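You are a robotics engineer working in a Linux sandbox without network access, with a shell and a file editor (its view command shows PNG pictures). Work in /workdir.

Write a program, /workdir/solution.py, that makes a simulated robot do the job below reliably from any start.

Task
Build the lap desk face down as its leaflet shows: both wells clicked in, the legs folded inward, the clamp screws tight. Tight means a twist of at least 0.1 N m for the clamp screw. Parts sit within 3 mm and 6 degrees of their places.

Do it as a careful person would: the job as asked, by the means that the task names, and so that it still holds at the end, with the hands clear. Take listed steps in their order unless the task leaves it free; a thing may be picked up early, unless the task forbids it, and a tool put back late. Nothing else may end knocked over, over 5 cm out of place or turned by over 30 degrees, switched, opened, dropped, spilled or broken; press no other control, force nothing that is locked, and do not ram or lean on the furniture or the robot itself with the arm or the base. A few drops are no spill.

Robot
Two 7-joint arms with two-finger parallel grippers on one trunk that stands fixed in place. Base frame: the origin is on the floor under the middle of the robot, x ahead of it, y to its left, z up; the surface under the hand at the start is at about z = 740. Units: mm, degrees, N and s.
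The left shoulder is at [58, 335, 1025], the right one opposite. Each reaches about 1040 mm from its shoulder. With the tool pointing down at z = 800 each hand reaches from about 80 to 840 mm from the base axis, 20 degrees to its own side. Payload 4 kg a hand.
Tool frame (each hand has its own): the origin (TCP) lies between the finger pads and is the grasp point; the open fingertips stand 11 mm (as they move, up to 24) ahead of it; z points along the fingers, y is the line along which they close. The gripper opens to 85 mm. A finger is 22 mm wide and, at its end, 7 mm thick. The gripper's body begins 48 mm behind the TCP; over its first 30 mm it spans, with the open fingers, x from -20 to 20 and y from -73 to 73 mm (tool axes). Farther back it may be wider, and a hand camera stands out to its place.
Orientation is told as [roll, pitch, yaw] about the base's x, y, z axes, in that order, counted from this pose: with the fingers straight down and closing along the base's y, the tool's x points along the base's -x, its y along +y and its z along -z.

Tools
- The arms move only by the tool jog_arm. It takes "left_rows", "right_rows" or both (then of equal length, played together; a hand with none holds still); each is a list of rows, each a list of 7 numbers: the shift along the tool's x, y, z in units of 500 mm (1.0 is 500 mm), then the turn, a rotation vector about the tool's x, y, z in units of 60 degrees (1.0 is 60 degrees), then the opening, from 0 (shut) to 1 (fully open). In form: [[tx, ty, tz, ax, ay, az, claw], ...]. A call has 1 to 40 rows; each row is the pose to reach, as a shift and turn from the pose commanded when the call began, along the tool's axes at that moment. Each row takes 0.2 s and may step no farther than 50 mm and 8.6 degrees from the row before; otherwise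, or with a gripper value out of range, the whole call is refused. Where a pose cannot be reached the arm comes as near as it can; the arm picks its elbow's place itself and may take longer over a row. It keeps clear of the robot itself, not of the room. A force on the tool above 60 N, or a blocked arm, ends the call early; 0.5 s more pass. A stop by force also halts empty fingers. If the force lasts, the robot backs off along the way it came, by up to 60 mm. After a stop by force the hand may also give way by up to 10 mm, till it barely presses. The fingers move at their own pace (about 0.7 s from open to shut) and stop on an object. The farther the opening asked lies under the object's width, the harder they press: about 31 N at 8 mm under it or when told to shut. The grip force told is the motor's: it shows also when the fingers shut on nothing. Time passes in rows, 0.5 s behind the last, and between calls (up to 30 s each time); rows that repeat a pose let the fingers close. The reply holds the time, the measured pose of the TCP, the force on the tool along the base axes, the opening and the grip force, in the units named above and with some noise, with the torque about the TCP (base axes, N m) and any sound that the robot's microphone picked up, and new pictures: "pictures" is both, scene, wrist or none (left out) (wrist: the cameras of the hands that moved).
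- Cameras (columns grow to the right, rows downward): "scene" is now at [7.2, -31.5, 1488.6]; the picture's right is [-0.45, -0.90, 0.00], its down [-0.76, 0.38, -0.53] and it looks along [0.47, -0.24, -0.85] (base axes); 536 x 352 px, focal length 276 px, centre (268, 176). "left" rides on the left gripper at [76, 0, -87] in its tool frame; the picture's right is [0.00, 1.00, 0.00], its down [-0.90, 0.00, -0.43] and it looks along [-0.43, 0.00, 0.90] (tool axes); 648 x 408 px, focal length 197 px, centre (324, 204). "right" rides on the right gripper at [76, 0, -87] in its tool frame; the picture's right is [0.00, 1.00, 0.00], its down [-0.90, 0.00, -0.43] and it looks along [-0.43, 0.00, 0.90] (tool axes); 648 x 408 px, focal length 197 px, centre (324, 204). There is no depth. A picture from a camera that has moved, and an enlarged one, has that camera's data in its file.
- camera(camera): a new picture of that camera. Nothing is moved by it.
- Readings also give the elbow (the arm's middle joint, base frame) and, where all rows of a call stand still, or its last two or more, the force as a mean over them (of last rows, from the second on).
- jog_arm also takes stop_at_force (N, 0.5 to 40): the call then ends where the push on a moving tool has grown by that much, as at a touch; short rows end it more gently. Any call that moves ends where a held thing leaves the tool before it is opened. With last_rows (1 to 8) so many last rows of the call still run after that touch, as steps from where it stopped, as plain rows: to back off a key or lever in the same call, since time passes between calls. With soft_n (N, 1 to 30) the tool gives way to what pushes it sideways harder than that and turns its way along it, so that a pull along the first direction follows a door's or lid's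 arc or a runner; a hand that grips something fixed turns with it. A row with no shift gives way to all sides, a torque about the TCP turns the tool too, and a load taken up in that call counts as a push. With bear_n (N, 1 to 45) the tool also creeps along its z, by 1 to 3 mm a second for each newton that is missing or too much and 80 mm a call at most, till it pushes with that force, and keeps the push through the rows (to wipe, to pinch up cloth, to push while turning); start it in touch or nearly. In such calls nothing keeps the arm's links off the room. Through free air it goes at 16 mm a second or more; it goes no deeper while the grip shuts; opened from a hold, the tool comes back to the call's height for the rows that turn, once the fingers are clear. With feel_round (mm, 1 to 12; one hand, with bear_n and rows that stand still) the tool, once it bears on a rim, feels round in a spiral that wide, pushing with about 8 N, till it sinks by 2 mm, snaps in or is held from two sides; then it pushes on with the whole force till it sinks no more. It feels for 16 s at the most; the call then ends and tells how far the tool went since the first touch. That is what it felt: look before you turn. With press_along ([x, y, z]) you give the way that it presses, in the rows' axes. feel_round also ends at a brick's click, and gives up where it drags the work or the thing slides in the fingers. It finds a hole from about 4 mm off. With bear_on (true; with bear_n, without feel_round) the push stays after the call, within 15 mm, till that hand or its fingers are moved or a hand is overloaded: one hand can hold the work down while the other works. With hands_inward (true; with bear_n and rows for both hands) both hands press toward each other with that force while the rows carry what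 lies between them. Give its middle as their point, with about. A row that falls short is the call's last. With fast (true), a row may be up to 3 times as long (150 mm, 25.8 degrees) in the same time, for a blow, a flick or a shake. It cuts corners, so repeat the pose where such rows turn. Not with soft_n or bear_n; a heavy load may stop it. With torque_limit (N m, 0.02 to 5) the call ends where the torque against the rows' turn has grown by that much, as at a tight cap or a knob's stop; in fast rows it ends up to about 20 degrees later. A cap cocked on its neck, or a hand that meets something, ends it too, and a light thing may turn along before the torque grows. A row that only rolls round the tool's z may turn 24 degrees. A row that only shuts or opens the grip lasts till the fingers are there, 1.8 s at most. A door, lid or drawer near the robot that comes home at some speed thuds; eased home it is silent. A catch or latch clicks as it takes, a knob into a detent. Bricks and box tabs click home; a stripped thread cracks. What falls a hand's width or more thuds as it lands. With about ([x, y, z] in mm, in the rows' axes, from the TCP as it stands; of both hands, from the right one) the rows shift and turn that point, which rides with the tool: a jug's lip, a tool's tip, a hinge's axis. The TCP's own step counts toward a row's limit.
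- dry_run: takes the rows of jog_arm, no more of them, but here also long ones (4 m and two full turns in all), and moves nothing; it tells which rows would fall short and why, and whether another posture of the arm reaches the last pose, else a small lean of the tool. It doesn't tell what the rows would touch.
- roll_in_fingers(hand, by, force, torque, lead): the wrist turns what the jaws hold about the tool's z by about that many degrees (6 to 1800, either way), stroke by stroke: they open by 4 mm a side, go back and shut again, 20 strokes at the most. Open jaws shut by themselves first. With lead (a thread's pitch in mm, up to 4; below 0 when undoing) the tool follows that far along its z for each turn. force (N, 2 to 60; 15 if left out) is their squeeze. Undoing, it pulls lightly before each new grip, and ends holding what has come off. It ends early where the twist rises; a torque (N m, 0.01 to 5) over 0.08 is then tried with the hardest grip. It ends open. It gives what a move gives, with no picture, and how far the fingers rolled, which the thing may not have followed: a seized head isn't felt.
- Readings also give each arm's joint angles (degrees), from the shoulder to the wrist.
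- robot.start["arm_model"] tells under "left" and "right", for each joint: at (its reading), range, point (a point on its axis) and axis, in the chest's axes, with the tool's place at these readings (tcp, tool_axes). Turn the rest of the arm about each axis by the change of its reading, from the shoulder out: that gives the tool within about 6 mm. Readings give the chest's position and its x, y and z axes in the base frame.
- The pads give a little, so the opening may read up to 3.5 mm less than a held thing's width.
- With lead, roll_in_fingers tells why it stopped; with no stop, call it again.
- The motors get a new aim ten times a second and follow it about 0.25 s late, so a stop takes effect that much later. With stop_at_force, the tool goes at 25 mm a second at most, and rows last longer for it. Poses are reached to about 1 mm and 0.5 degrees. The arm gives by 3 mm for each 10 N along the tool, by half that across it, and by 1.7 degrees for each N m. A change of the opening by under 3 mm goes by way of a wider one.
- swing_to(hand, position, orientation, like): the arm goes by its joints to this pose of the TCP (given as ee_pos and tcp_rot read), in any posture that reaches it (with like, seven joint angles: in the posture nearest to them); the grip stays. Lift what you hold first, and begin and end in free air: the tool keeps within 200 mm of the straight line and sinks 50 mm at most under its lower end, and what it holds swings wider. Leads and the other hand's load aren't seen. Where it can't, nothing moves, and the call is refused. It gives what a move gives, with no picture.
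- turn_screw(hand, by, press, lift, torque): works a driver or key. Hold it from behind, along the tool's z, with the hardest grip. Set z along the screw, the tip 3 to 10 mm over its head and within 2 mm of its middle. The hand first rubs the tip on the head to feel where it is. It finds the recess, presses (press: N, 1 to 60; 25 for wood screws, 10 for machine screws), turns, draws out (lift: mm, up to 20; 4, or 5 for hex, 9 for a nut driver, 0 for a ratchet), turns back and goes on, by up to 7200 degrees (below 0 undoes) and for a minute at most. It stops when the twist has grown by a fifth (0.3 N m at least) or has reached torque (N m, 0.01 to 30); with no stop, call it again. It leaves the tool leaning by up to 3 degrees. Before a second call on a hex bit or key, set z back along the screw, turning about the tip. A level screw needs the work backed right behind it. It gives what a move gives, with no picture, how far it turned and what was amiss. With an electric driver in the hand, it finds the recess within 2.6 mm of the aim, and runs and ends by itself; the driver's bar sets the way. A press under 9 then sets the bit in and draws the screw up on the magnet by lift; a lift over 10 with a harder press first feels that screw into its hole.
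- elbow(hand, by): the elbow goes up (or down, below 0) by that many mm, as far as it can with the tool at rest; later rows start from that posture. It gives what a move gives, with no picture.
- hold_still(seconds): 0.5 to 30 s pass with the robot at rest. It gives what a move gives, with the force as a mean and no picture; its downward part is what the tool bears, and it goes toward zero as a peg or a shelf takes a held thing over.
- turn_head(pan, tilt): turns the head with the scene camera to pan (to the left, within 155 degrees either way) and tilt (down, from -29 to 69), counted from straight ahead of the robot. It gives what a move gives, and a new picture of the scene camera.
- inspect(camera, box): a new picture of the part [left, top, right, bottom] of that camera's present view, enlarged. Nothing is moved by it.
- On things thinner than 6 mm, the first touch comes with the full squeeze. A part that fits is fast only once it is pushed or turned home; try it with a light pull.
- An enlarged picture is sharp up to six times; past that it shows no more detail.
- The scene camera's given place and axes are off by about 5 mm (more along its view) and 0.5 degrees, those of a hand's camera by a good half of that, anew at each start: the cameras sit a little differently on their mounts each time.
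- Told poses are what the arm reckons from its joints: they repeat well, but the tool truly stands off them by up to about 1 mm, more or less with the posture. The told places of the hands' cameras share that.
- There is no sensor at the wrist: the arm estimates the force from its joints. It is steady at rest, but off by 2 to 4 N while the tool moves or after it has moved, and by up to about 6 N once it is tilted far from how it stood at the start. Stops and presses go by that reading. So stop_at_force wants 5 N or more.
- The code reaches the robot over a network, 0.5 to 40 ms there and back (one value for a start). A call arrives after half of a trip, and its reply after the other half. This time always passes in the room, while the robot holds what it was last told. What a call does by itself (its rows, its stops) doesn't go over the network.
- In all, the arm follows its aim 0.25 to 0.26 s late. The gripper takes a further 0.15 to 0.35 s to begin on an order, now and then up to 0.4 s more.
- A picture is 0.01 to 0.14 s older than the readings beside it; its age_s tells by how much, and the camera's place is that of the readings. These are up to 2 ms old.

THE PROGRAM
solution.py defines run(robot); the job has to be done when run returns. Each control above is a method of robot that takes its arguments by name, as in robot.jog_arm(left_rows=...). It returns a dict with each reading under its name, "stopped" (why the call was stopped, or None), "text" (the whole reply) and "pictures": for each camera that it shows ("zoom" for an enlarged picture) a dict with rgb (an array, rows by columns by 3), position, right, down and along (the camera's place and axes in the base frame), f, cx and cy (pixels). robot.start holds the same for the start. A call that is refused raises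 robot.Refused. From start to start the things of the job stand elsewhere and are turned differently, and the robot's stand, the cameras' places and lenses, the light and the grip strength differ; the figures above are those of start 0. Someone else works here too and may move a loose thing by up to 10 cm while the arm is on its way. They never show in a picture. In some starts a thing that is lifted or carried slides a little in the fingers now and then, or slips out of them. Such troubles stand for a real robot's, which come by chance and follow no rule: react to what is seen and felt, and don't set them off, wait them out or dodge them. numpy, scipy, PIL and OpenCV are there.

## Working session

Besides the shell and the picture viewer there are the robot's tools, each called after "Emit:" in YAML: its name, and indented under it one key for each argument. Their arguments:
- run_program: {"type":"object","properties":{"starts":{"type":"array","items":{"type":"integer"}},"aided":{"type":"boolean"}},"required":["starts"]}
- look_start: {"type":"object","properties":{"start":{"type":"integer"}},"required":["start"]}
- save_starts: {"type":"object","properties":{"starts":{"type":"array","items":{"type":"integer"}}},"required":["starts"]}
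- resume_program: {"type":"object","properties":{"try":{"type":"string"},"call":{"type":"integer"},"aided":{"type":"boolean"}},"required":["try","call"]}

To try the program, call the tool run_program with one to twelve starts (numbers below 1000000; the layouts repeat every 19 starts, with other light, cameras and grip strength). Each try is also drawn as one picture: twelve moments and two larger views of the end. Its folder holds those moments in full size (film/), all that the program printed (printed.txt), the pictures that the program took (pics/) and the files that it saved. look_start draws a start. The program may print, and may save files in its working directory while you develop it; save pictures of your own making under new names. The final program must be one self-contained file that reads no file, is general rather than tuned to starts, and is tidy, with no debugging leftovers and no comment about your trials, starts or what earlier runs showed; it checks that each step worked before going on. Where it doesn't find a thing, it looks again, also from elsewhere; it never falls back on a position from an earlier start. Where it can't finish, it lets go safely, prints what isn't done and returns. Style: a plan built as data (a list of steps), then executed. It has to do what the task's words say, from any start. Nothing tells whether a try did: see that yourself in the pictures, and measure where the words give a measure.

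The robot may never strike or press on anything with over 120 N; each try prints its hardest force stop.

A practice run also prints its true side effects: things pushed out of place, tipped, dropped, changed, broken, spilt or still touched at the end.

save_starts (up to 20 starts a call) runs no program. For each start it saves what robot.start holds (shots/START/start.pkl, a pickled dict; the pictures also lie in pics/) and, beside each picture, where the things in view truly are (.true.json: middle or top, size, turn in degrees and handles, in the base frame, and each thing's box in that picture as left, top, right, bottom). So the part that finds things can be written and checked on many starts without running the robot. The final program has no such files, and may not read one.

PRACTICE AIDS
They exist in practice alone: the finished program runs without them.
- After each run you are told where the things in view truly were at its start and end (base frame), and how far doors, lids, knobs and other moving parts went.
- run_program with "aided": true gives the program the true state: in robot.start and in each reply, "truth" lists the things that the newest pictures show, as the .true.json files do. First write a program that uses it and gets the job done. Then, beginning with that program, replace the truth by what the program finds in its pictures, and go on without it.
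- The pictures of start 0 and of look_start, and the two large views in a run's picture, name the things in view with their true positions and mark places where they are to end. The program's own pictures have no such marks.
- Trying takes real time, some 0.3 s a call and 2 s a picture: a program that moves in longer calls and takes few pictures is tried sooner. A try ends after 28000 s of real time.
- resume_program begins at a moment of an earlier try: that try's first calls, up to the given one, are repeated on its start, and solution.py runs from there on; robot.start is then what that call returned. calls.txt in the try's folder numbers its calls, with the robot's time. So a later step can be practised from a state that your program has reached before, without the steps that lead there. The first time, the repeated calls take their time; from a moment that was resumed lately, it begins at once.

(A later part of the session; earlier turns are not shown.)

```bash
cd /workdir && cat src/e_survey.py src/f_plan.py src/h_run.py src/z_debug.py
```

```text
# --------------------------------------------------------------------------------- survey

def photograph(robot, name, lens, camera):
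    """Enlarged pictures that together show the work area."""
    area = prism(*np.ptp(WORK_AREA, axis=0) / 2, 0, TABLE) + [*WORK_AREA.mean(axis=0), 0]
    uv = project(lens, camera, area).clip(0, lens["rgb"].shape[1::-1])
    low, high = uv.min(axis=0), uv.max(axis=0)
    size = (high - low) / [2.75, 1.88]
    corners = [low + (high - low - size) * [i, j] for i in (0, 0.5, 1) for j in (0, 1)]
    return [enlarge(robot, name, lens, corner, corner + size) for corner in corners]


def overview(pictures, camera):
    return View(pictures, camera, *WORK_AREA, TABLE + 5, 1.2)


def scan(view, kind, count):
    """Rough poses at which a part on the table matches its tone best."""
    shrink = 1.0 if kind.radius < 30 else 0.5
    scale = view.scale * shrink
    tone = cv2.resize(view.tones[kind.tone] * view.seen, None, fx=shrink, fy=shrink,
                      interpolation=cv2.INTER_AREA)
    middle = view.point(ndimage.center_of_mass(view.seen)[::-1], TABLE + kind.height / 2)
    half = int((kind.radius + kind.height + 10) * scale)
    best, yaws = np.zeros_like(tone), np.zeros_like(tone)
    for yaw in np.arange(0, np.clip(kind.period, 1, 180), min(20, 280 / kind.radius)):
        T, body = pose(*middle[:2], TABLE, yaw=yaw), np.zeros((2 * half + 1,) * 2, np.uint8)
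        for solid in kind.solids:
            fill(body, (view.px(apply(T, solid)) - view.px(middle)) * shrink + half)
        match = cv2.filter2D(tone, -1, stencil(body, kind, scale), borderType=cv2.BORDER_CONSTANT)
        yaws[match > best], best = yaw, np.maximum(match, best)
    for _ in range(count):
        _, match, _, at = cv2.minMaxLoc(best)
        if match < 0.2:
            return
        there = view.point((np.array(at) + 0.5) / shrink - 0.5, middle[2])
        yield pose(*there[:2], TABLE, yaw=yaws[at[::-1]])
        cv2.circle(best, at, int(max(14, kind.radius) * scale), -1, -1)


def stencil(body, kind, scale):
    """Weights that compare a body's pixels with a ring round it."""
    gap = 3 if kind.tone == "busy" else 1
    ring = cv2.dilate(body, disc((gap + 6) * scale)) - cv2.dilate(body, disc(gap * scale))
    return np.float32(body / max(body.sum(), 1) - ring / max(ring.sum(), 1))


def examine(view, kind, T, rise=0.0):
    """How surely a resting part is near pose T, from 0 to 1, and its pose."""
    turns = range(0, 360, 15) if kind is LYING_SCREW else [0]
    T, score = refine([view], kind, [T @ pose(yaw=turn) for turn in turns], 5,
                      (3, 3, rise, 8, 0, 0))
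    if kind in (LEG, BOARD):
        sign, tone = (RUBBER_FEET, "dark") if kind is LEG else (BOARD_HOLES[:1], "wood")
        T = max(T, T @ pose(yaw=180), key=lambda T: view.tones[tone][view.cover(sign, T)].sum())
    body = np.uint8(view.cover(kind.solids, T))
    weights = np.minimum(stencil(body, kind, view.scale), view.seen)
    return float((weights * view.tones[kind.tone]).sum()) * score, T


def find_board(view):
    found = [examine(view, BOARD, T, 10) for T in scan(view, BOARD, 1)]
    if not found or found[0][0] < 0.08:
        raise Trouble("the board is not to be seen")
    T = found[0][1]
    return pose(*view.point(view.px(T[:3, 3]), TABLE), yaw=heading(T))


def blobs(mask, radius):
    """The outlines of a mask's patches that are wider than a disc, the largest first."""
    mask = cv2.morphologyEx(np.uint8(mask), cv2.MORPH_OPEN, disc(radius))
    outlines = cv2.findContours(mask, cv2.RETR_EXTERNAL, cv2.CHAIN_APPROX_SIMPLE)[0]
    return sorted(outlines, key=cv2.contourArea, reverse=True)


def find_leaflet(view):
    """The pixels of the leaflet that stands at the back, and of all that is behind it."""
    paper = np.zeros_like(view.seen)
    broad = cv2.morphologyEx(view.seen * (view.tones["wood"] < 0.5), cv2.MORPH_OPEN,
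                             np.ones((141, 1)))
    for outline in blobs(broad | (view.tones["white"] * view.seen > 0.5), 3):
        if cv2.contourArea(outline) > 1500 and outline[..., 0].max() > paper.shape[1] * 0.9:
            fill(paper, outline[:, 0])
    paper[:, -1] = 1
    return np.maximum.accumulate(cv2.dilate(paper, np.ones((41, 7))), axis=1)


class Survey:
    """What overviews show: the table's bounds, the loose parts, and what else stands there.

    The first overview is that of the head. A find is doubted where a close look has failed,
    and where the first survey saw something that is no part of the desk.
    """

    def __init__(self, views, board, fitted, doubted, earlier):
        self.scale, self.board, self.doubted = views[0].scale, board, doubted
        head = views[0]
        rough = (head.tones["wood"] < 0.5) | (head.tones["busy"] > 0.5)
        u, v, _, _ = cv2.boundingRect(blobs(~rough & (head.seen > 0), 4)[0])
        self.front, self.wall, _ = head.point((u, v - 3), TABLE)
        for view in views:
            view.seen[:, :u] = view.seen[:v] = 0
        paper = find_leaflet(head)
        self.back = head.point((paper.any(axis=0).argmax(), 0), TABLE)[0]
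        for view in views:
            face = ndimage.binary_erosion(view.cover(BOARD.solids, board), iterations=4)
            view.seen[(paper > 0) | view.cover([BOARD_RIM], board, 4) & ~face] = 0
            for solids in BOARD.marks:
                view.hide(solids, board, 3)
            for thing in fitted:
                view.hide(thing.kind.solids, thing.T, 3)
        self.loose, self.foreign = [], earlier.foreign if earlier else []
        for kind in PARTS:
            self.find(views, kind, kind.count - sum(thing.kind.part is kind for thing in fitted))
        rough &= (cv2.erode(head.seen, disc(4)) > 0) & ~head.cover([BOARD_RIM], board, 4)
        patches = [outline for outline in blobs(rough, 1) if cv2.contourArea(outline) > 250]
        self.foreign, clutter = self.foreign or patches, np.zeros_like(paper)
        for outline in patches:
            if min(cv2.minAreaRect(outline)[1]) > 14:
                cv2.fillPoly(clutter, [outline], 1)
        clutter = cv2.erode(cv2.dilate(clutter, disc(7)), disc(9))
        self.ground = np.float32(np.maximum(35 * clutter, 5 * paper + 2.5 * paper.cumsum(axis=1)))

    def trust(self, kind, T):
        spot = tuple((T[:2, 3] - WORK_AREA[0]) * self.scale)
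        foreign = any(cv2.pointPolygonTest(outline, spot, True) > -7 for outline in self.foreign)
        doubts = sum(thing.kind.part is kind.part and apart(T, thing.T)[0] < 15
                     for thing in self.doubted)
        return 0.3 ** foreign * 0.6 ** doubts * 0.75 ** (kind is not kind.part)

    def find(self, views, kind, count):
        """Adds the likeliest `count` parts of a kind to the loose ones."""
        if not count:
            return
        found = []
        for view, way in itertools.product(views, kind.ways):
            for T in scan(view, way, 3 * count + (24 if kind is SCREW else 1)):
                middle = way.middle(T)
                if (abs(apply(inv(self.board), middle)) < BOARD_RIM.max(axis=0))[:2].all():
                    T = shifted(T, *view.point(view.px(middle), middle[2] + 12) - middle)
                sureness, T = examine(view, way, T)
                found.append(Thing(way, T, sureness * self.trust(way, T)))
        taken = []
        for thing in sorted(found, key=lambda thing: -thing.sureness):
            if thing.sureness > 0.1 and all(apart(thing.T, other.T)[0] > 15 for other in taken):
                taken.append(thing)
        self.loose += taken[:count]
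        for view, thing in itertools.product(views, taken[:count]):
            view.hide(thing.kind.solids, thing.T, 3)

# ------------------------------------------------------------------------- choosing grasps

HOVER = 46.0


@dataclass
class Grip:
    """A place for the fingertips on a part; they close along its y axis."""
    spot: np.ndarray
    width: float
    slack: float = 2.5      # how much lower a corner of a leaning finger may come
    cost: float = 0.0


GRIPS = {
    PEN_WELL: [Grip(pose(z=14), 46, 2)],
    CRAYON_WELL: [Grip(pose(y=y, z=13, yaw=90), 22, 1.5, abs(y) / 5) for y in (0, -20, 20)],
    LEG: [Grip(pose(-60, y, 1.7, yaw=90), 10, 0.3, abs(y) / 5) for y in (0, -20, 20)]
    + [Grip(pose(-15, y, 1.7), 10, 0.3, 10) for y in (-82, 82)],
    CLAMP: [Grip(pose(0, y, 3.8, yaw=90), 40, cost=abs(y)) for y in (0, -7, 7)]
    + [Grip(pose(x, 0, 3.8), 20, cost=3 + abs(x) / 2) for x in (0, -12, 12)],
    SCREW: [Grip(pose(z=14.5), 10.6, 3.5)],
    LYING_SCREW: [Grip(pose(5.3, 0, 2.5), 10.6, 1.7)]
    + [Grip(pose(0, y, 1.7, yaw=90), 21, 0.9, 8) for y in (0, -5, 5)],
}


@dataclass
class Grasp:
    T: np.ndarray       # the tool's pose in the part's frame
    width: float
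    opening: float
    cost: float


def grasps(thing):
    """The ways to take hold of a loose part."""
    leans = (0, -12, 12, -24, 24, -36, 36) if thing.kind is thing.kind.part else (0, -20, 20, 54)
    for grip, turn, lean, play in itertools.product(
            GRIPS[thing.kind], range(0, 360, 180 if thing.kind.period else 15), leans, (14, 7)):
        sine = np.sin(np.radians(lean))
        along = np.sign(lean) * 11 - grip.slack / sine if 11 * abs(sine) > grip.slack else 0
        T = grip.spot @ pose(yaw=turn, pitch=lean) @ DOWN @ pose(along, 0, -fingertips(grip.width))
        cost = grip.cost + min(abs(lean), 36) / 3 + 14 / play
        yield Grasp(T, grip.width, grip.width + play, cost)


class Terrain:
    """How high things stand on the table, for keeping the hands clear of them."""
    MARGINS = (1, 45), (4, 6), (10, 2)      # distance kept, and the cost of coming nearer

    def __init__(self, survey, board, things):
        self.survey, self.scale = survey, survey.scale
        bodies = [apply(board, solid) for solids in BOARD.outlines for solid in solids]
        bodies += [apply(board, BOARD_RIM)]
        bodies += [apply(thing.T, solid) for thing in things for solid in thing.kind.solids]
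        height = np.zeros_like(survey.ground)
        for body in sorted(bodies, key=lambda body: body[:, 2].max()):
            fill(height, (body[:, :2] - WORK_AREA[0]) * self.scale, body[:, 2].max() - TABLE)
        height = TABLE + np.maximum(height, survey.ground)
        self.maps = [cv2.dilate(height, disc(margin * self.scale)) for margin, _ in self.MARGINS]

    def bare(self, points):
        """Whether these points lie over the bare table."""
        return points[:, 0].min() > self.survey.front + 25 and self.cost(points) < 20

    def cost(self, points):
        """How badly these points are crowded."""
        limit = np.subtract(self.maps[0].shape[::-1], 1)
        u, v = ((points[:, :2] - WORK_AREA[0]) * self.scale).astype(int).clip(0, limit).T
        under = [points[:, 2] < height[v, u] for height in self.maps]
        off_wall = points[:, 1].min() - self.survey.wall
        if off_wall < 8 or (points[under[-1], 2] > TABLE + 45).any():
            return np.inf
        return (sum(hit.any() * cost for hit, (_, cost) in zip(under, self.MARGINS))
                + under[0].sum() + max(0, 30 - off_wall) / 3)


def effort(arm, terrain, T, opening):
    """The cost of bringing a hand down to pose T."""
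    strain = max(arm.strain(T), arm.strain(shifted(T, z=HOVER)))
    return strain if strain == np.inf else strain + terrain.cost(apply(T, hand_points(opening)))


def best_goal(arm, terrain, load, goals):
    """Of some poses for a part in the fingers, the easiest: (cost, pose)."""
    tool = inv(load.T)
    return min(((effort(arm, terrain, goal @ tool, load.width + 8), goal) for goal in goals),
               key=first, default=(np.inf, None))


# ----------------------------------------------------------------------------------- plan

@dataclass
class Step:
    text: str
    action: callable
    seat: Seat


def plan(board):
    """The leaflet's steps; within each, from the robot's left to its right."""
    corners = sorted(CORNERS, key=lambda c: -apply(board, (140 * c[0], 52 * c[1], 0))[1])
    wells = [Seat("pen well", PEN_WELL, pose(77.4, 0, 3.2), 9, 25, True),
             Seat("crayon well", CRAYON_WELL, pose(-78, 0, 2.8), 9, 25, True)]
    legs = [Seat(f"leg {n}", LEG, pose(80 * end, 0, 12, yaw=90 + 90 * end), 18, 10)
            for n, (end, _) in enumerate(corners[::2], 1)]
    clamps = [Seat(f"clamp {n}", CLAMP, pose(140 * end, 52 * side, 22), 8, 10)
              for n, (end, side) in enumerate(corners, 1)]
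    screws = [Seat(f"screw {n}", SCREW, pose(152.6 * end, 52 * side, 20.8), 10, 8)
              for n, (end, side) in enumerate(corners, 1)]
    steps = [Step(f"fit {seat.name}", Builder.fit, seat) for seat in wells + legs + clamps]
    for seat in screws:
        steps += [Step(f"put in {seat.name}", Builder.fit, seat),
                  Step(f"tighten {seat.name}", Builder.tighten, seat)]
    return steps


def run(robot):
    builder = Builder(robot)
    steps, failures, lost = None, 0, True
    while steps != [] and failures < 8:
        try:
            if lost:
                builder.look_over_table(thoroughly=failures % 3 == 2)
                steps, lost = steps or plan(builder.board), False
            steps[0].action(builder, steps[0].seat)
            steps, failures = steps[1:], 0
        except (Trouble, robot.Refused) as trouble:
            print(f"{steps[0].text if steps else 'looking'}: {trouble}")
            failures, lost = failures + 1, True
    builder.leave()
    if steps != []:
        print("Not done:", ", ".join(step.text for step in steps) if steps else "all of it")


# ================================================================= development logging only
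import pickle, time, traceback, warnings
warnings.simplefilter('ignore')
np.set_printoptions(precision=2, suppress=True, linewidth=200)
_D = dict(log=open('log.txt', 'w'), n=0, t=0, truth={}, k=0, calls=0, B=None)
_NAMES = {'desk board': BOARD, 'pen well': PEN_WELL, 'crayon well': CRAYON_WELL, 'folding leg': LEG, 'leg clamp': CLAMP, 'clamp screw': SCREW}
def note(*a):
    print(f"{_D['t']:6.1f} #{_D['calls']}", *a, file=_D['log'], flush=True)
def _six(T):
    return np.r_[T[:3, 3], Rotation.from_matrix(T[:3, :3]).as_euler('xyz', degrees=True)[::-1]]
def _near(kind, p):
    c = [t for t in _D['truth'] if _NAMES.get(t['name']) is (SCREW if kind is SCREW_HEAD else kind.part)]
    if not c: return ''
    t = min(c, key=lambda t: norm(np.subtract(t['centre'], p)))
    return f"TRUE {[int(x) for x in t['centre']]} y{t['yaw']:.0f} t{t['tilt']}"
class _Robot:
    def __init__(s, r): s.r, s.start, s.Refused = r, r.start, r.Refused
    def __getattr__(s, name):
        def f(**k):
            try: r = getattr(s.r, name)(**k)
            except s.Refused as e:
                note(name, 'REFUSED', e); raise
            _D['calls'] += 1; _D['t'] = r.get('t', _D['t'])
            if r.get('truth') and r.get('pictures'): _D['truth'] = r['truth']
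            if name == 'turn_head': _D['struth'] = r.get('truth') or []
            h = k.get('hand') or ('left' if 'left_rows' in k else 'right' if 'right_rows' in k else None)
            if h:
                rows = k.get(h + '_rows'); g = lambda x: r[f'{h}_{x}']
                known = ('t:', 'left_', 'right_', 'chest', 'head pan', 'right joints allow', 'left joints allow', 'stops so')
                note('  ', h[0], name[:5], '' if rows is None else f"{len(rows)}x{np.round(np.array(rows[-1]) * ([500] * 3 + [60] * 3 + [85]), 1).tolist()}",
                     {a: b for a, b in k.items() if np.isscalar(b) and a != 'hand'} or '', f"p{g('ee_pos')} r{g('tcp_rot')} F{g('wrist_force')} T{g('torque')[2]} g{g('finger_gap')}/{g('finger_force')} q3,7={g('joint angles')[2]},{g('joint angles')[6]} ey{g('elbow')[1]:.0f}",
                     *[l[:160] for l in r['text'].split('\n') if not l.startswith(known)])
            return r
        return f
def _draw(v, items, size=420):
    im = np.uint8((v.rgb / 255) ** .7 * 255); im[v.seen == 0] = im[v.seen == 0] * .7 + np.array([0, 0, 60])
    k = size / max(im.shape)
    im = cv2.resize(im, None, fx=k, fy=k, interpolation=cv2.INTER_CUBIC if k > 1 else cv2.INTER_AREA)
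    for kind, T in items:
        for s in kind.outlines:
            for u in np.round((v.px(apply(T, silhouette(v, s, T)[0])) + .5) * k - .5).astype(int):
                if 0 <= u[0] < im.shape[1] and 0 <= u[1] < im.shape[0]: im[u[1], u[0]] = (0, 255, 255) if kind is CRAYON_WELL else (255, 0, 0)
    return im
_refine = refine
def refine(views, kind, guesses, span, spread, frame=None, hidden=()):
    T, s = _refine(views, kind, guesses, span, spread, frame, hidden)
    if views[0].eye[2] < 1100:
        _D['n'] += 1
        note(f"SEE {_D['n']:03d} {_D.get('fn')} {kind.name if kind is kind.part else 'LYING'} s{s:.2f} mid{kind.middle(T)} ypr{_six(T)[3:]} d{kind.middle(T) - kind.middle(guesses[0])}", _near(kind, kind.middle(T)))
        im = _draw(views[0], [(kind, T)]); cv2.putText(im, f"{_D['n']} {_D.get('fn')} {s:.2f}", (3, 12), 0, .45, (255, 255, 0))
        cv2.imwrite(f"see{_D['n']:03d}.png", im[..., ::-1])
        if kind is not BOARD or s < .7:
            pickle.dump(dict(fn=_D.get('fn'), views=[dict(rgb=cv2.imencode('.png', np.uint8(v.rgb + .5))[1], seen=cv2.imencode('.png', v.seen)[1], camera=v.camera, eye=v.eye, low=v.low, level=v.level, scale=v.scale) for v in views],
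                         kind=kind.name if kind is kind.part else 'lying', guesses=guesses, span=span, spread=spread, frame=frame, hidden=[(t.kind.name, t.T) for t in hidden], T=T, s=s, truth=_D['truth'], tool=_D['B'].arm.T, gap=_D['B'].arm.gap), open(f"see{_D['n']:03d}.pkl", 'wb'))
    return T, s
_Survey = Survey
def Survey(views, *a):
    _D['views'] = views; return _Survey(views, *a)
_photograph = photograph
def photograph(*a):
    p = _photograph(*a)
    if a[1] == 'scene': _D['pics'] = []
    _D['pics'].append([{**q, 'rgb': cv2.imencode('.png', np.uint8(q['rgb']))[1]} for q in p]); return p
def _wrap(name):
    f = getattr(Builder, name)
    def g(self, *a, **k):
        _D['B'] = self; old = _D.get('fn'); _D['fn'] = name
        if not name.startswith('see'): note('==', name, *[getattr(x, 'name', '') for x in a])
        try: r = f(self, *a, **k)
        except Trouble as e:
            note('!!', name, e); raise
        finally: _D['fn'] = old
        if name == 'choose': note('   chose', r[0].name, _six(r[1].T), _six(r[1].T @ r[2].T @ DOWN), r[2].opening)
        if name == 'pull_up': self.see_screw(a[0], 0)
        if name == 'insert': note('   inserted', r)
        if name == 'see_load': note('   load', _six(self.arm.load.T @ DOWN))
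        if name == 'calibrate_hand': note('   cal', _six(a[0].mount), _six(self.board))
        if name == 'look_over_table':
            _D['k'] += 1; S = self.survey
            note('   loose', [(t.kind.name[:5] if t.kind is t.kind.part else 'LYING', *_six(t.T)[:4].round().astype(int).tolist(), round(t.sureness, 2)) for t in S.loose])
            for n, v in zip(('', 'b', 'c'), _D['views']): cv2.imwrite(f"survey{_D['k']}{n}.jpg", _draw(v, [(t.kind, t.T) for t in S.loose], 1092).transpose(1, 0, 2)[::-1, ::-1, ::-1])
            note('   truth', [(t['name'][-5:], *map(int, t['centre']), t['tilt']) for t in _D['struth'] if t['name'] in _NAMES and not any(apart(pose(*t['centre']), pose(*f.kind.middle(f.T)))[0] < 8 for f in self.fitted())] if _D['k'] > 1 else '')
            pickle.dump(dict(pics=_D['pics'], cams=[v.camera for v in _D.pop('views')], truth=_D['struth'], board=self.board, fitted=[(t.kind.name, t.T) for t in self.fitted()]), open(f"survey{_D['k']}.pkl", 'wb'))
        return r
    setattr(Builder, name, g)
for _n in [n for n in vars(Builder) if not n.startswith('_') and n not in ('fitted', 'terrain', 'goals', 'best_grasp', 'grip_head', 'turning_place', 'rise', 'travel', 'park', 'use', 'release', 'grip') and callable(getattr(Builder, n))]: _wrap(_n)
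_run = run
def run(robot):
    t0 = time.time()
    try: _run(_Robot(robot))
    except Exception:
        print(traceback.format_exc()[-700:])
    print(f"sim {_D['t']:.0f} real {time.time() - t0:.0f} cpu {time.process_time():.0f}")
```

```bash
cd /workdir && cat src/g_steps.py
```

```text
# ---------------------------------------------------------------------------------- steps

@dataclass(eq=False)
class Seat:
    """Where a part belongs, in the board's frame."""
    name: str
    kind: Kind
    T: np.ndarray
    depth: float        # how far the part goes in
    push: float         # the force that takes it home
    clicks: bool = False
    pressed: bool = False   # a part has been felt to go home
    outlook: tuple = None   # once a part has been over it: an arm, and a pose to look from


CLAMP_TOP = 30.6
THREAD = 6.2
DETOUR = 29         # the cost of setting a part down and taking it anew


class Builder:
    """Carries out the steps and keeps track of where things are."""

    def __init__(self, robot):
        self.robot = robot
        self.arms = [Arm(robot, "right"), Arm(robot, "left")]
        self.board = self.survey = None
        self.head_offset = np.eye(4)
        self.filled, self.failed, self.doubted = [], [], []

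    def fitted(self):
        return [Thing(seat.kind, self.board @ seat.T) for seat in self.filled]

    def terrain(self, without=None):
        loose = [thing for thing in self.survey.loose if thing is not without]
        return Terrain(self.survey, self.board, self.fitted() + loose)

    def goals(self, seat, kind):
        """The poses in which a part of this kind fills a seat."""
        return [T @ inv(kind.tumble) for T in seat.kind.alike(self.board @ seat.T)]

    # moving about

    def turning_place(self, arm, T):
        """The upright pose nearest to T at which the hand and its load can turn freely."""
        wall, back = (self.survey.wall, self.survey.back) if self.survey else (-490, 660)
        room = 125
        if arm.load:
            room = max(room, norm(apply(arm.load.T, arm.load.kind.points), axis=1).max() + 12)
        spot = np.array([min(T[0, 3], back - room + 20), max(T[1, 3], wall + room)])
        out = spot - arm.shoulder[:2]
        spot = arm.shoulder[:2] + out * np.clip(norm(out), 260, 680) / norm(out)
        outward = np.degrees(np.arctan2(out[1], out[0]))
        yaw = outward + 180 + np.clip(wrap(heading(T) - outward - 180), -165, 165)
        return pose(*spot, T[2, 3], yaw=yaw) @ DOWN

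    def rise(self, arm):
        """Lifts the fingers and their load above all that stands on the table."""
        points = hand_points(round(arm.gap))
        if arm.load:
            points = np.vstack([points, apply(arm.load.T, arm.load.kind.points)])
        dip = min(80, 0.02 * arm.reading("joint angles")[2] ** 2)   # of a swing to elbow-up
        lacking = TABLE + HOVER + dip - apply(arm.T, points)[:, 2].min()
        if lacking > 2:
            arm.line(shifted(arm.aim, z=lacking), 10)

    def travel(self, arm, goal, swing=False):
        self.rise(arm)
        distance, angle = apart(arm.T, goal)
        if swing or distance > 40 or angle > 20:
            leave, arrive = self.turning_place(arm, arm.aim), self.turning_place(arm, goal)
            if max(apart(arm.T, leave)) > 3:
                arm.move(leave)
                self.rise(arm)
            arm.swing(arrive)
        arm.move(goal)

    def park(self, arm):
        if apart(arm.T, arm.home)[0] > 20:
            self.travel(arm, arm.home)

    def use(self, arm):
        """Makes this arm the one that works over the table."""
        if arm is not self.arm:
            self.park(self.arm)
            self.arm = arm
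        if not arm.calibrated:
            self.calibrate_hand(arm)

    # looking

    def calibrate_hand(self, arm):
        """Finds where the hand's camera truly sits, from three views of the board."""
        x, y = self.board[:2, 3]
        outward = np.degrees(np.arctan2(y - arm.shoulder[1], x - arm.shoulder[0]))
        stations = [pose(x, y, TABLE + 140, yaw=outward - turn) @ DOWN for turn in (70, 180, 290)]
        views = []
        for T in stations:
            self.travel(arm, T)
            arm.open_to(85)
            views.append(arm.look_around((x, y, TABLE + 12), 230, 1.0))
        board, offset, score = calibrate(views, self.board, (20, 20, 0.01, 3, 0.1, 0.1),
                                         self.fitted())
        if score < 0.6:
            raise Trouble(f"the {arm.name} camera does not make out the board")
        self.board, arm.mount, arm.calibrated = board, arm.mount @ offset, True

    def look_over_table(self, thoroughly):
        """Finds the board and the loose parts with the head; thoroughly, also with the hands."""
        for arm in sorted(self.arms, key=lambda arm: arm is not self.arm):
            self.park(arm)
        arm, load = self.arm, self.arm.load
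        lens = self.robot.turn_head(pan=0, tilt=58)["pictures"]["scene"]
        head = camera_pose(lens)
        pictures = photograph(self.robot, "scene", lens, head)
        views = [overview(pictures, head @ self.head_offset)]
        board = find_board(views[0])
        if self.survey and apart(board, self.board)[1] > 90:
            board = board @ pose(yaw=180)
        self.board = board
        if not self.survey or thoroughly and not load:
            self.calibrate_hand(arm)
            _, offset, _ = calibrate(views, self.board, (0.3, 0.3, 0.01, 0.1), self.fitted())
            self.head_offset = self.head_offset @ offset
            views = [overview(pictures, head @ self.head_offset)]
        if thoroughly and not load:
            views += map(self.look_from_hand, sorted(self.arms, key=lambda other: other is not arm))
        held = [Thing(load.kind, arm.T @ load.T)] if load else []
        self.survey = Survey(views, self.board, self.fitted() + held, self.doubted, self.survey)

    def look_from_hand(self, arm):
        """An overview from the far side, which shows what is hidden from the head."""
        self.use(arm)
        self.travel(arm, pose(540, 180 * arm.side - 30, TABLE + 340, yaw=180) @ DOWN)
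        arm.open_to(85)
        camera = arm.T @ arm.mount
        view = overview(photograph(self.robot, arm.name, arm.lens, camera), camera)
        view.hide(fingers(arm.gap), arm.T, 10)
        return view

    def see_board(self, spot, others=()):
        """Measures the board anew round a spot."""
        arm = self.arm
        eye = (arm.T @ arm.mount)[:3, 3]
        view = arm.look_around((*(eye[:2] + spot[:2]) / 2, TABLE + 12), 140, 1.4)
        level = pose(*self.board[:2, 3], TABLE, yaw=heading(self.board))
        guesses = [level @ pose(yaw=yaw) for yaw in (-2, 0, 2)]
        T, score = refine([view], BOARD, guesses, 15, (4, 4, 0.6, 2, 0.1, 0.1),
                          hidden=self.fitted() + list(others))
        if score < 0.45:
            raise Trouble("the board is not where it was")
        self.board = T

    def see_loose(self, thing):
        """Measures a loose part from close by; tells whether it lies much as was thought."""
        view = self.arm.look_at(apply(thing.T, thing.kind.points), 19)
        pivot, found = pose(*thing.kind.middle(thing.T)), []
        twins = [other for other in self.fitted() if other.kind is thing.kind.part]
        for way in thing.kind.part.ways:
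            steps = 0 if not way.period else 2 if way is way.part else 22
            guesses = [about(pivot, pose(yaw=step * 100 / way.radius), thing.T)
                       for step in range(-steps, steps + 1)]
            T, score = refine([view], way, guesses, 14, (3, 3, 0.3, 4 * bool(steps), 0, 0),
                              hidden=twins)
            found.append((score, way, T))
        score, way, T = max(found, key=first)
        if score < way.least:
            self.doubted.append(thing)
            raise Trouble(f"the {way.name} is not where it was")
        as_thought = way is thing.kind and apart(T, thing.T)[1] < 12
        thing.kind, thing.T, thing.sureness = way, T, 1.0
        return as_thought

    def see_load(self):
        """Measures how the part sits in the fingers; tells whether it was made out."""
        arm, kind = self.arm, self.arm.load.kind
        before, pads = arm.T @ arm.load.T, arm.T @ pose(z=fingertips(arm.load.width) - 3)
        span = 6 + 0.45 * kind.radius
        view = arm.look_at(apply(before, kind.points), span + 3)
        T, score = refine([view], kind, [before], 1.5, (1, 0.5, 0.4, 1, 0, 0), arm.T)
        if score < 0.9:
            sags = [pose(z=z) for z in (0, 3, 7, 11)]
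            if kind is LEG:
                sags = [pose(roll=droop * np.sign(arm.load.T[1, 3])) for droop in range(0, 16, 3)]
            guesses = [about(pads, pose(pitch=pitch) @ sag, before)
                       for pitch in (0, -4, 4, -9, 9, -15, 15, -23, 23) for sag in sags]
            spread = 3, 0.5, 3, 1, 8, 2 * (kind is LEG)
            T, score = clearer((T, score), refine([view], kind, guesses, span, spread, arm.T))
        if score < kind.least:
            return False
        droop = turn_between(pads, T @ inv(before) @ pads)[0]     # levels out as the part lands
        arm.load.T = inv(arm.T) @ about(pads, pose(roll=-droop), T)
        return True

    # taking and fitting parts

    def best_grasp(self, thing, seat):
        """How a loose part is best taken for a seat: (cost, arm, grasp)."""
        terrain = self.terrain(without=thing)
        options = []
        for grasp, arm in itertools.product(grasps(thing), self.arms):
            T = thing.T @ grasp.T
            cost = grasp.cost + effort(arm, terrain, T, grasp.opening)
            if cost < np.inf:
                cost += 2 * (arm is not self.arm) + 3 * (not arm.calibrated)
                cost += 25 * sum(apart(T, B)[0] < 12 and abs(T[:3, 1] @ B[:3, 1]) > 0.85
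                                 for B in self.failed)
                options.append((cost + abs(arm.posture(T)[6]) / 200, arm, grasp))
        best = np.inf, None, None
        for cost, arm, grasp in sorted(options, key=first):
            if cost < best[0]:
                load = Load(thing.kind, inv(grasp.T), grasp.width, thing.T)
                cost += min(DETOUR, best_goal(arm, terrain, load, self.goals(seat, thing.kind))[0])
                best = min(best, (cost, arm, grasp), key=first)
        return best

    def choose(self, seat):
        """The arm, the loose part and the grasp that serve a seat best."""
        options = []
        for thing in self.survey.loose:
            if thing.kind.part is seat.kind:
                cost, arm, grasp = self.best_grasp(thing, seat)
                in_the_seat = apart(thing.T, self.board @ seat.T)[0] < seat.kind.radius + 10
                cost += 200 * (max(0, 0.4 - thing.sureness) - in_the_seat) - thing.T[1, 3] / 40
                options.append((cost, arm, thing, grasp))
        cost, *choice = min(options, key=first, default=[np.inf])
        if cost == np.inf:
            raise Trouble(f"no {seat.kind.name} is in sight and within reach")
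        return choice

    def pick(self, arm, thing, grasp):
        """Takes a loose part, unless it proves to lie otherwise; a grasp that fails is noted."""
        self.use(arm)
        self.failed.append(thing.T @ grasp.T)
        self.travel(arm, shifted(thing.T @ grasp.T, z=HOVER))
        arm.open_to(max(grasp.opening, 24))
        if self.see_loose(thing):
            self.grip(thing, grasp)
        self.failed.pop()
        if arm.load:
            arm.line(shifted(arm.aim, z=HOVER + 12 * (thing.kind is LEG)), 10)

    def grip(self, thing, grasp):
        arm, goal = self.arm, thing.T @ grasp.T
        arm.open_to(grasp.opening)
        arm.line(shifted(goal, z=HOVER - 10), 10)
        if arm.feel(goal, 4) and arm.T[2, 3] > goal[2, 3] + 1.5:
            raise Trouble(f"something is in the way of the {thing.kind.name}")
        arm.open_to(0)
        if abs(arm.gap - grasp.width) > 2.5:
            arm.open_to(grasp.opening)
            raise Trouble(f"the fingers did not get the {thing.kind.name}")
        self.survey.loose.remove(thing)
        arm.load, arm.clicked = Load(thing.kind, inv(arm.T) @ thing.T, grasp.width, thing.T), False
        arm.load.T[1, 3] = inv(grasp.T)[1, 3]

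    def release(self):
        load, self.arm.load = self.arm.load, None
        self.arm.open_to(load.width + 8)

    def free_spot(self, seat):
        """A pose on the table for the part in the fingers, from which it can go to its seat."""
        arm, load, terrain = self.arm, self.arm.load, self.terrain()
        under, around = load.kind.patch(6), load.kind.patch(32)
        spots = [pose(x, y, TABLE, yaw=yaw) for x in range(250, 680, 25)
                 for y in range(-400, 260, 25) for yaw in range(0, 360, 30)]
        spots = [T for T in spots if terrain.bare(apply(T, under))]
        spots.sort(key=lambda T: terrain.cost(apply(T, around)) + norm(T[:2, 3] - (430, 0)) / 20)
        options = []
        for spot in [load.origin] + spots:
            cost, _ = best_goal(arm, terrain, load, [spot])
            if cost < 20:
                cost += self.best_grasp(Thing(load.kind, spot), seat)[0] if seat else 0
                options.append((cost, spot))
            if len(options) > 60 or len(options) > 11 and min(map(first, options)) < DETOUR:
                break
        return min(options, key=first, default=(0, load.origin))[1]

    def set_down(self, seat=None):
        arm, load, goal = self.arm, self.arm.load, self.free_spot(seat)
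        self.travel(arm, shifted(goal @ inv(load.T), z=HOVER + 10))
        if not arm.feel(shifted(goal @ inv(load.T), z=4), 5):
            arm.feel(shifted(goal @ inv(load.T), z=-4), 1, 5)
        self.release()
        self.survey.loose.append(Thing(load.kind, goal))

    def insert(self, seat):
        """Lowers the part in the fingers into its seat; tells whether it went home."""
        arm, load = self.arm, self.arm.load
        cost, goal = best_goal(arm, self.terrain(), load, self.goals(seat, load.kind))
        if cost >= DETOUR:
            return False
        on_board = inv(self.board) @ goal
        seat.outlook = arm, shifted(goal @ inv(load.T), z=35)
        self.travel(arm, shifted(goal @ inv(load.T), z=HOVER))
        if not self.see_load():
            return False
        self.see_board(goal[:3, 3], [Thing(load.kind, arm.T @ load.T)])
        home = self.board @ on_board @ inv(load.T)
        if effort(arm, self.terrain(), home, load.width + 8) >= DETOUR + 5:
            return False
        arm.line(shifted(home, z=HOVER - 10), 8)
        if not arm.feel(shifted(home, z=seat.depth + 4), 4):
            arm.feel(shifted(home, z=-4), 1.5)
        press = dict(bear_n=seat.push, press_along=(-arm.T[2, :3]).tolist())
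        if not arm.clicked and (seat.clicks or arm.T[2, 3] > home[2, 3] + 1.5):
            arm.jog([np.eye(4)] * 8, **press)
        if not arm.clicked and arm.T[2, 3] > home[2, 3] + 3 and load.kind is not LEG:
            arm.jog([np.eye(4)] * 8, feel_round=2, **press)
        return arm.clicked or arm.T[2, 3] < home[2, 3] + 3

    def check_seat(self, seat):
        """Tells by eye whether a part sits in its seat; one that lies askew counts as loose."""
        (arm, above), seat.outlook = seat.outlook, None
        self.use(arm)
        self.travel(arm, above)
        self.see_board(apply(self.board, seat.T[:3, 3]), [Thing(seat.kind, self.board @ seat.T)])
        goal, kind = self.board @ seat.T, SCREW_HEAD if seat.kind is SCREW else seat.kind
        view = arm.look_at(apply(goal, kind.points), 12)
        spread = 1, 1, 0.5, 2 * bool(kind.period), 1, 1
        T, score = clearer(*(refine([view], kind, [goal], span, spread) for span in (1, 8)))
        if score < kind.least:
            return False
        in_place = norm(kind.middle(T) - kind.middle(goal)) < 1.8 and apart(T, goal)[1] < 4
        home = in_place and (seat.pressed or arm.clicked or not seat.clicks)
        self.survey.loose = [thing for thing in self.survey.loose if apart(thing.T, T)[0] > 12]
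        if not home:
            self.survey.loose.append(Thing(seat.kind, T))
        return home

    def fit(self, seat):
        """Takes a loose part to its seat, by way of a free spot if one grasp cannot do it."""
        for _ in range(15):
            if self.arm.load:
                seat.pressed = any(self.insert(seat) for _ in range(2))
                if seat.pressed:
                    self.release()
                else:
                    seat.outlook = None
                    self.set_down(seat)
            elif not seat.outlook:
                self.pick(*self.choose(seat))
            elif self.check_seat(seat):
                self.filled.append(seat)
                return
            elif seat.pressed:
                seat.pressed = False
                raise Trouble(f"{seat.name} does not sit right")
        raise Trouble(f"{seat.name} does not go in")

    # tightening

    def see_screw(self, seat, proud):
        """The screw's axis, how far its head stands over the clamp, and how its recess looks."""
        goal = self.board @ seat.T
        self.see_board(goal[:3, 3])
        seated = self.board @ seat.T @ pose(z=-THREAD)
        view = self.arm.look_at(apply(seated @ pose(z=proud), SCREW_HEAD.points), 10)
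        T, score = refine([view], SCREW_HEAD, [seated @ pose(z=proud)], 4, (1, 1, 0, 0, 0, 0))
        if score < 0.25:
            raise Trouble(f"the {seat.name} is not to be seen")
        top, axis = (apply(U, (0, 0, SCREW.height)) for U in (T, seated))
        ray = top - view.eye
        on_axis = view.eye + ray * (ray[:2] @ (axis - view.eye)[:2]) / (ray[:2] @ ray[:2])
        grid = np.mgrid[-3.2:3.3:0.2, -3.2:3.3:0.2, 0:1].reshape(3, -1).T
        recess = sample(view.rgb, view.px(top + grid[norm(grid, axis=1) < 3.3])[None])
        return on_axis, on_axis[2] - axis[2], recess[0].mean(axis=1)

    def grip_head(self, seat):
        self.arm.open_to(0)
        if abs(self.arm.gap - 10.6) > 1.5:
            self.arm.open_to(19)
            raise Trouble(f"the fingers did not get {seat.name}")

    def pull_up(self, seat):
        """Twists a seated head slowly and hard, a weak grip for longer; tells whether it held."""
        arm = self.arm
        self.grip_head(seat)
        spells = int(200 / max(20, arm.reading("finger_force")))
        for _ in range(spells):
            arm.roll(12, 0.31)
        held = arm.gap > 9.6
        arm.open_to(19)
        arm.roll(-12 * spells)
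        return held

    def tighten(self, seat):
        """Turns a screw home by its head, stroke by stroke, till it resists the hardest grip."""
        start = self.board @ pose(*seat.T[:2, 3], CLAMP_TOP + fingertips(19))
        options = [(arm.strain(T) + (arm is not self.arm) + abs(arm.posture(T)[6] + 60) / 200,
                    arm, T) for arm in self.arms
                   for T in (start @ pose(yaw=yaw) @ DOWN for yaw in (90, -90))
                   if arm.strain(T) < np.inf and arm.posture(T)[6] < 45]
        if not options:
            raise Trouble(f"{seat.name} is out of reach")
        _, arm, hand = min(options, key=first)
        self.use(arm)
        arm.open_to(19)
        self.travel(arm, shifted(hand, z=25), swing=True)
        axis, proud, _ = self.see_screw(seat, THREAD)
        hand[:2, 3] = axis[:2]
        if arm.feel(shifted(hand, z=4), 4) or not arm.feel(shifted(hand, z=-6), 1, 8):
            raise Trouble(f"the clamp under {seat.name} was not felt")
        hand[2, 3] = arm.T[2, 3] + 0.4
        arm.line(shifted(hand, z=12), 6)
        arm.swing(shifted(hand, z=12))
        arm.line(hand, 4, rest=2)
        before = None
        for _ in range(24):
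            axis, proud, recess = self.see_screw(seat, proud)
            same = before is not None and np.corrcoef(before, recess)[0, 1]
            note(f"proud {proud:.2f} same {same:.3f}", apply(inv(arm.T), axis))
            before = recess
            if norm(axis[:2] - hand[:2, 3]) > 1.3:
                hand[:2, 3] = axis[:2]
                arm.line(hand, 2)
            if same > 0.9 and proud < 1.2 and self.pull_up(seat):
                return
            stroke = 135 if proud > 0.2 else 45
            for _ in range(5 if proud > 2.6 else 3 if proud > 1.6 else 1):
                self.grip_head(seat)
                arm.roll(stroke, stroke / 5.9)
                arm.open_to(19)
                arm.roll(-stroke)
        raise Trouble(f"{seat.name} does not get tight")

    def leave(self):
        """Lets go of anything that is held, if need be on the spot, and takes the hand away."""
        arm, mishaps = self.arm, (Trouble, self.robot.Refused)
        with suppress(*mishaps):
            if arm.load:
                self.set_down()
        with suppress(*mishaps):
            if arm.load:
                arm.feel(shifted(arm.T, z=TABLE - arm.T[2, 3]), 5)
                self.release()
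        with suppress(*mishaps):
            self.park(arm)
```

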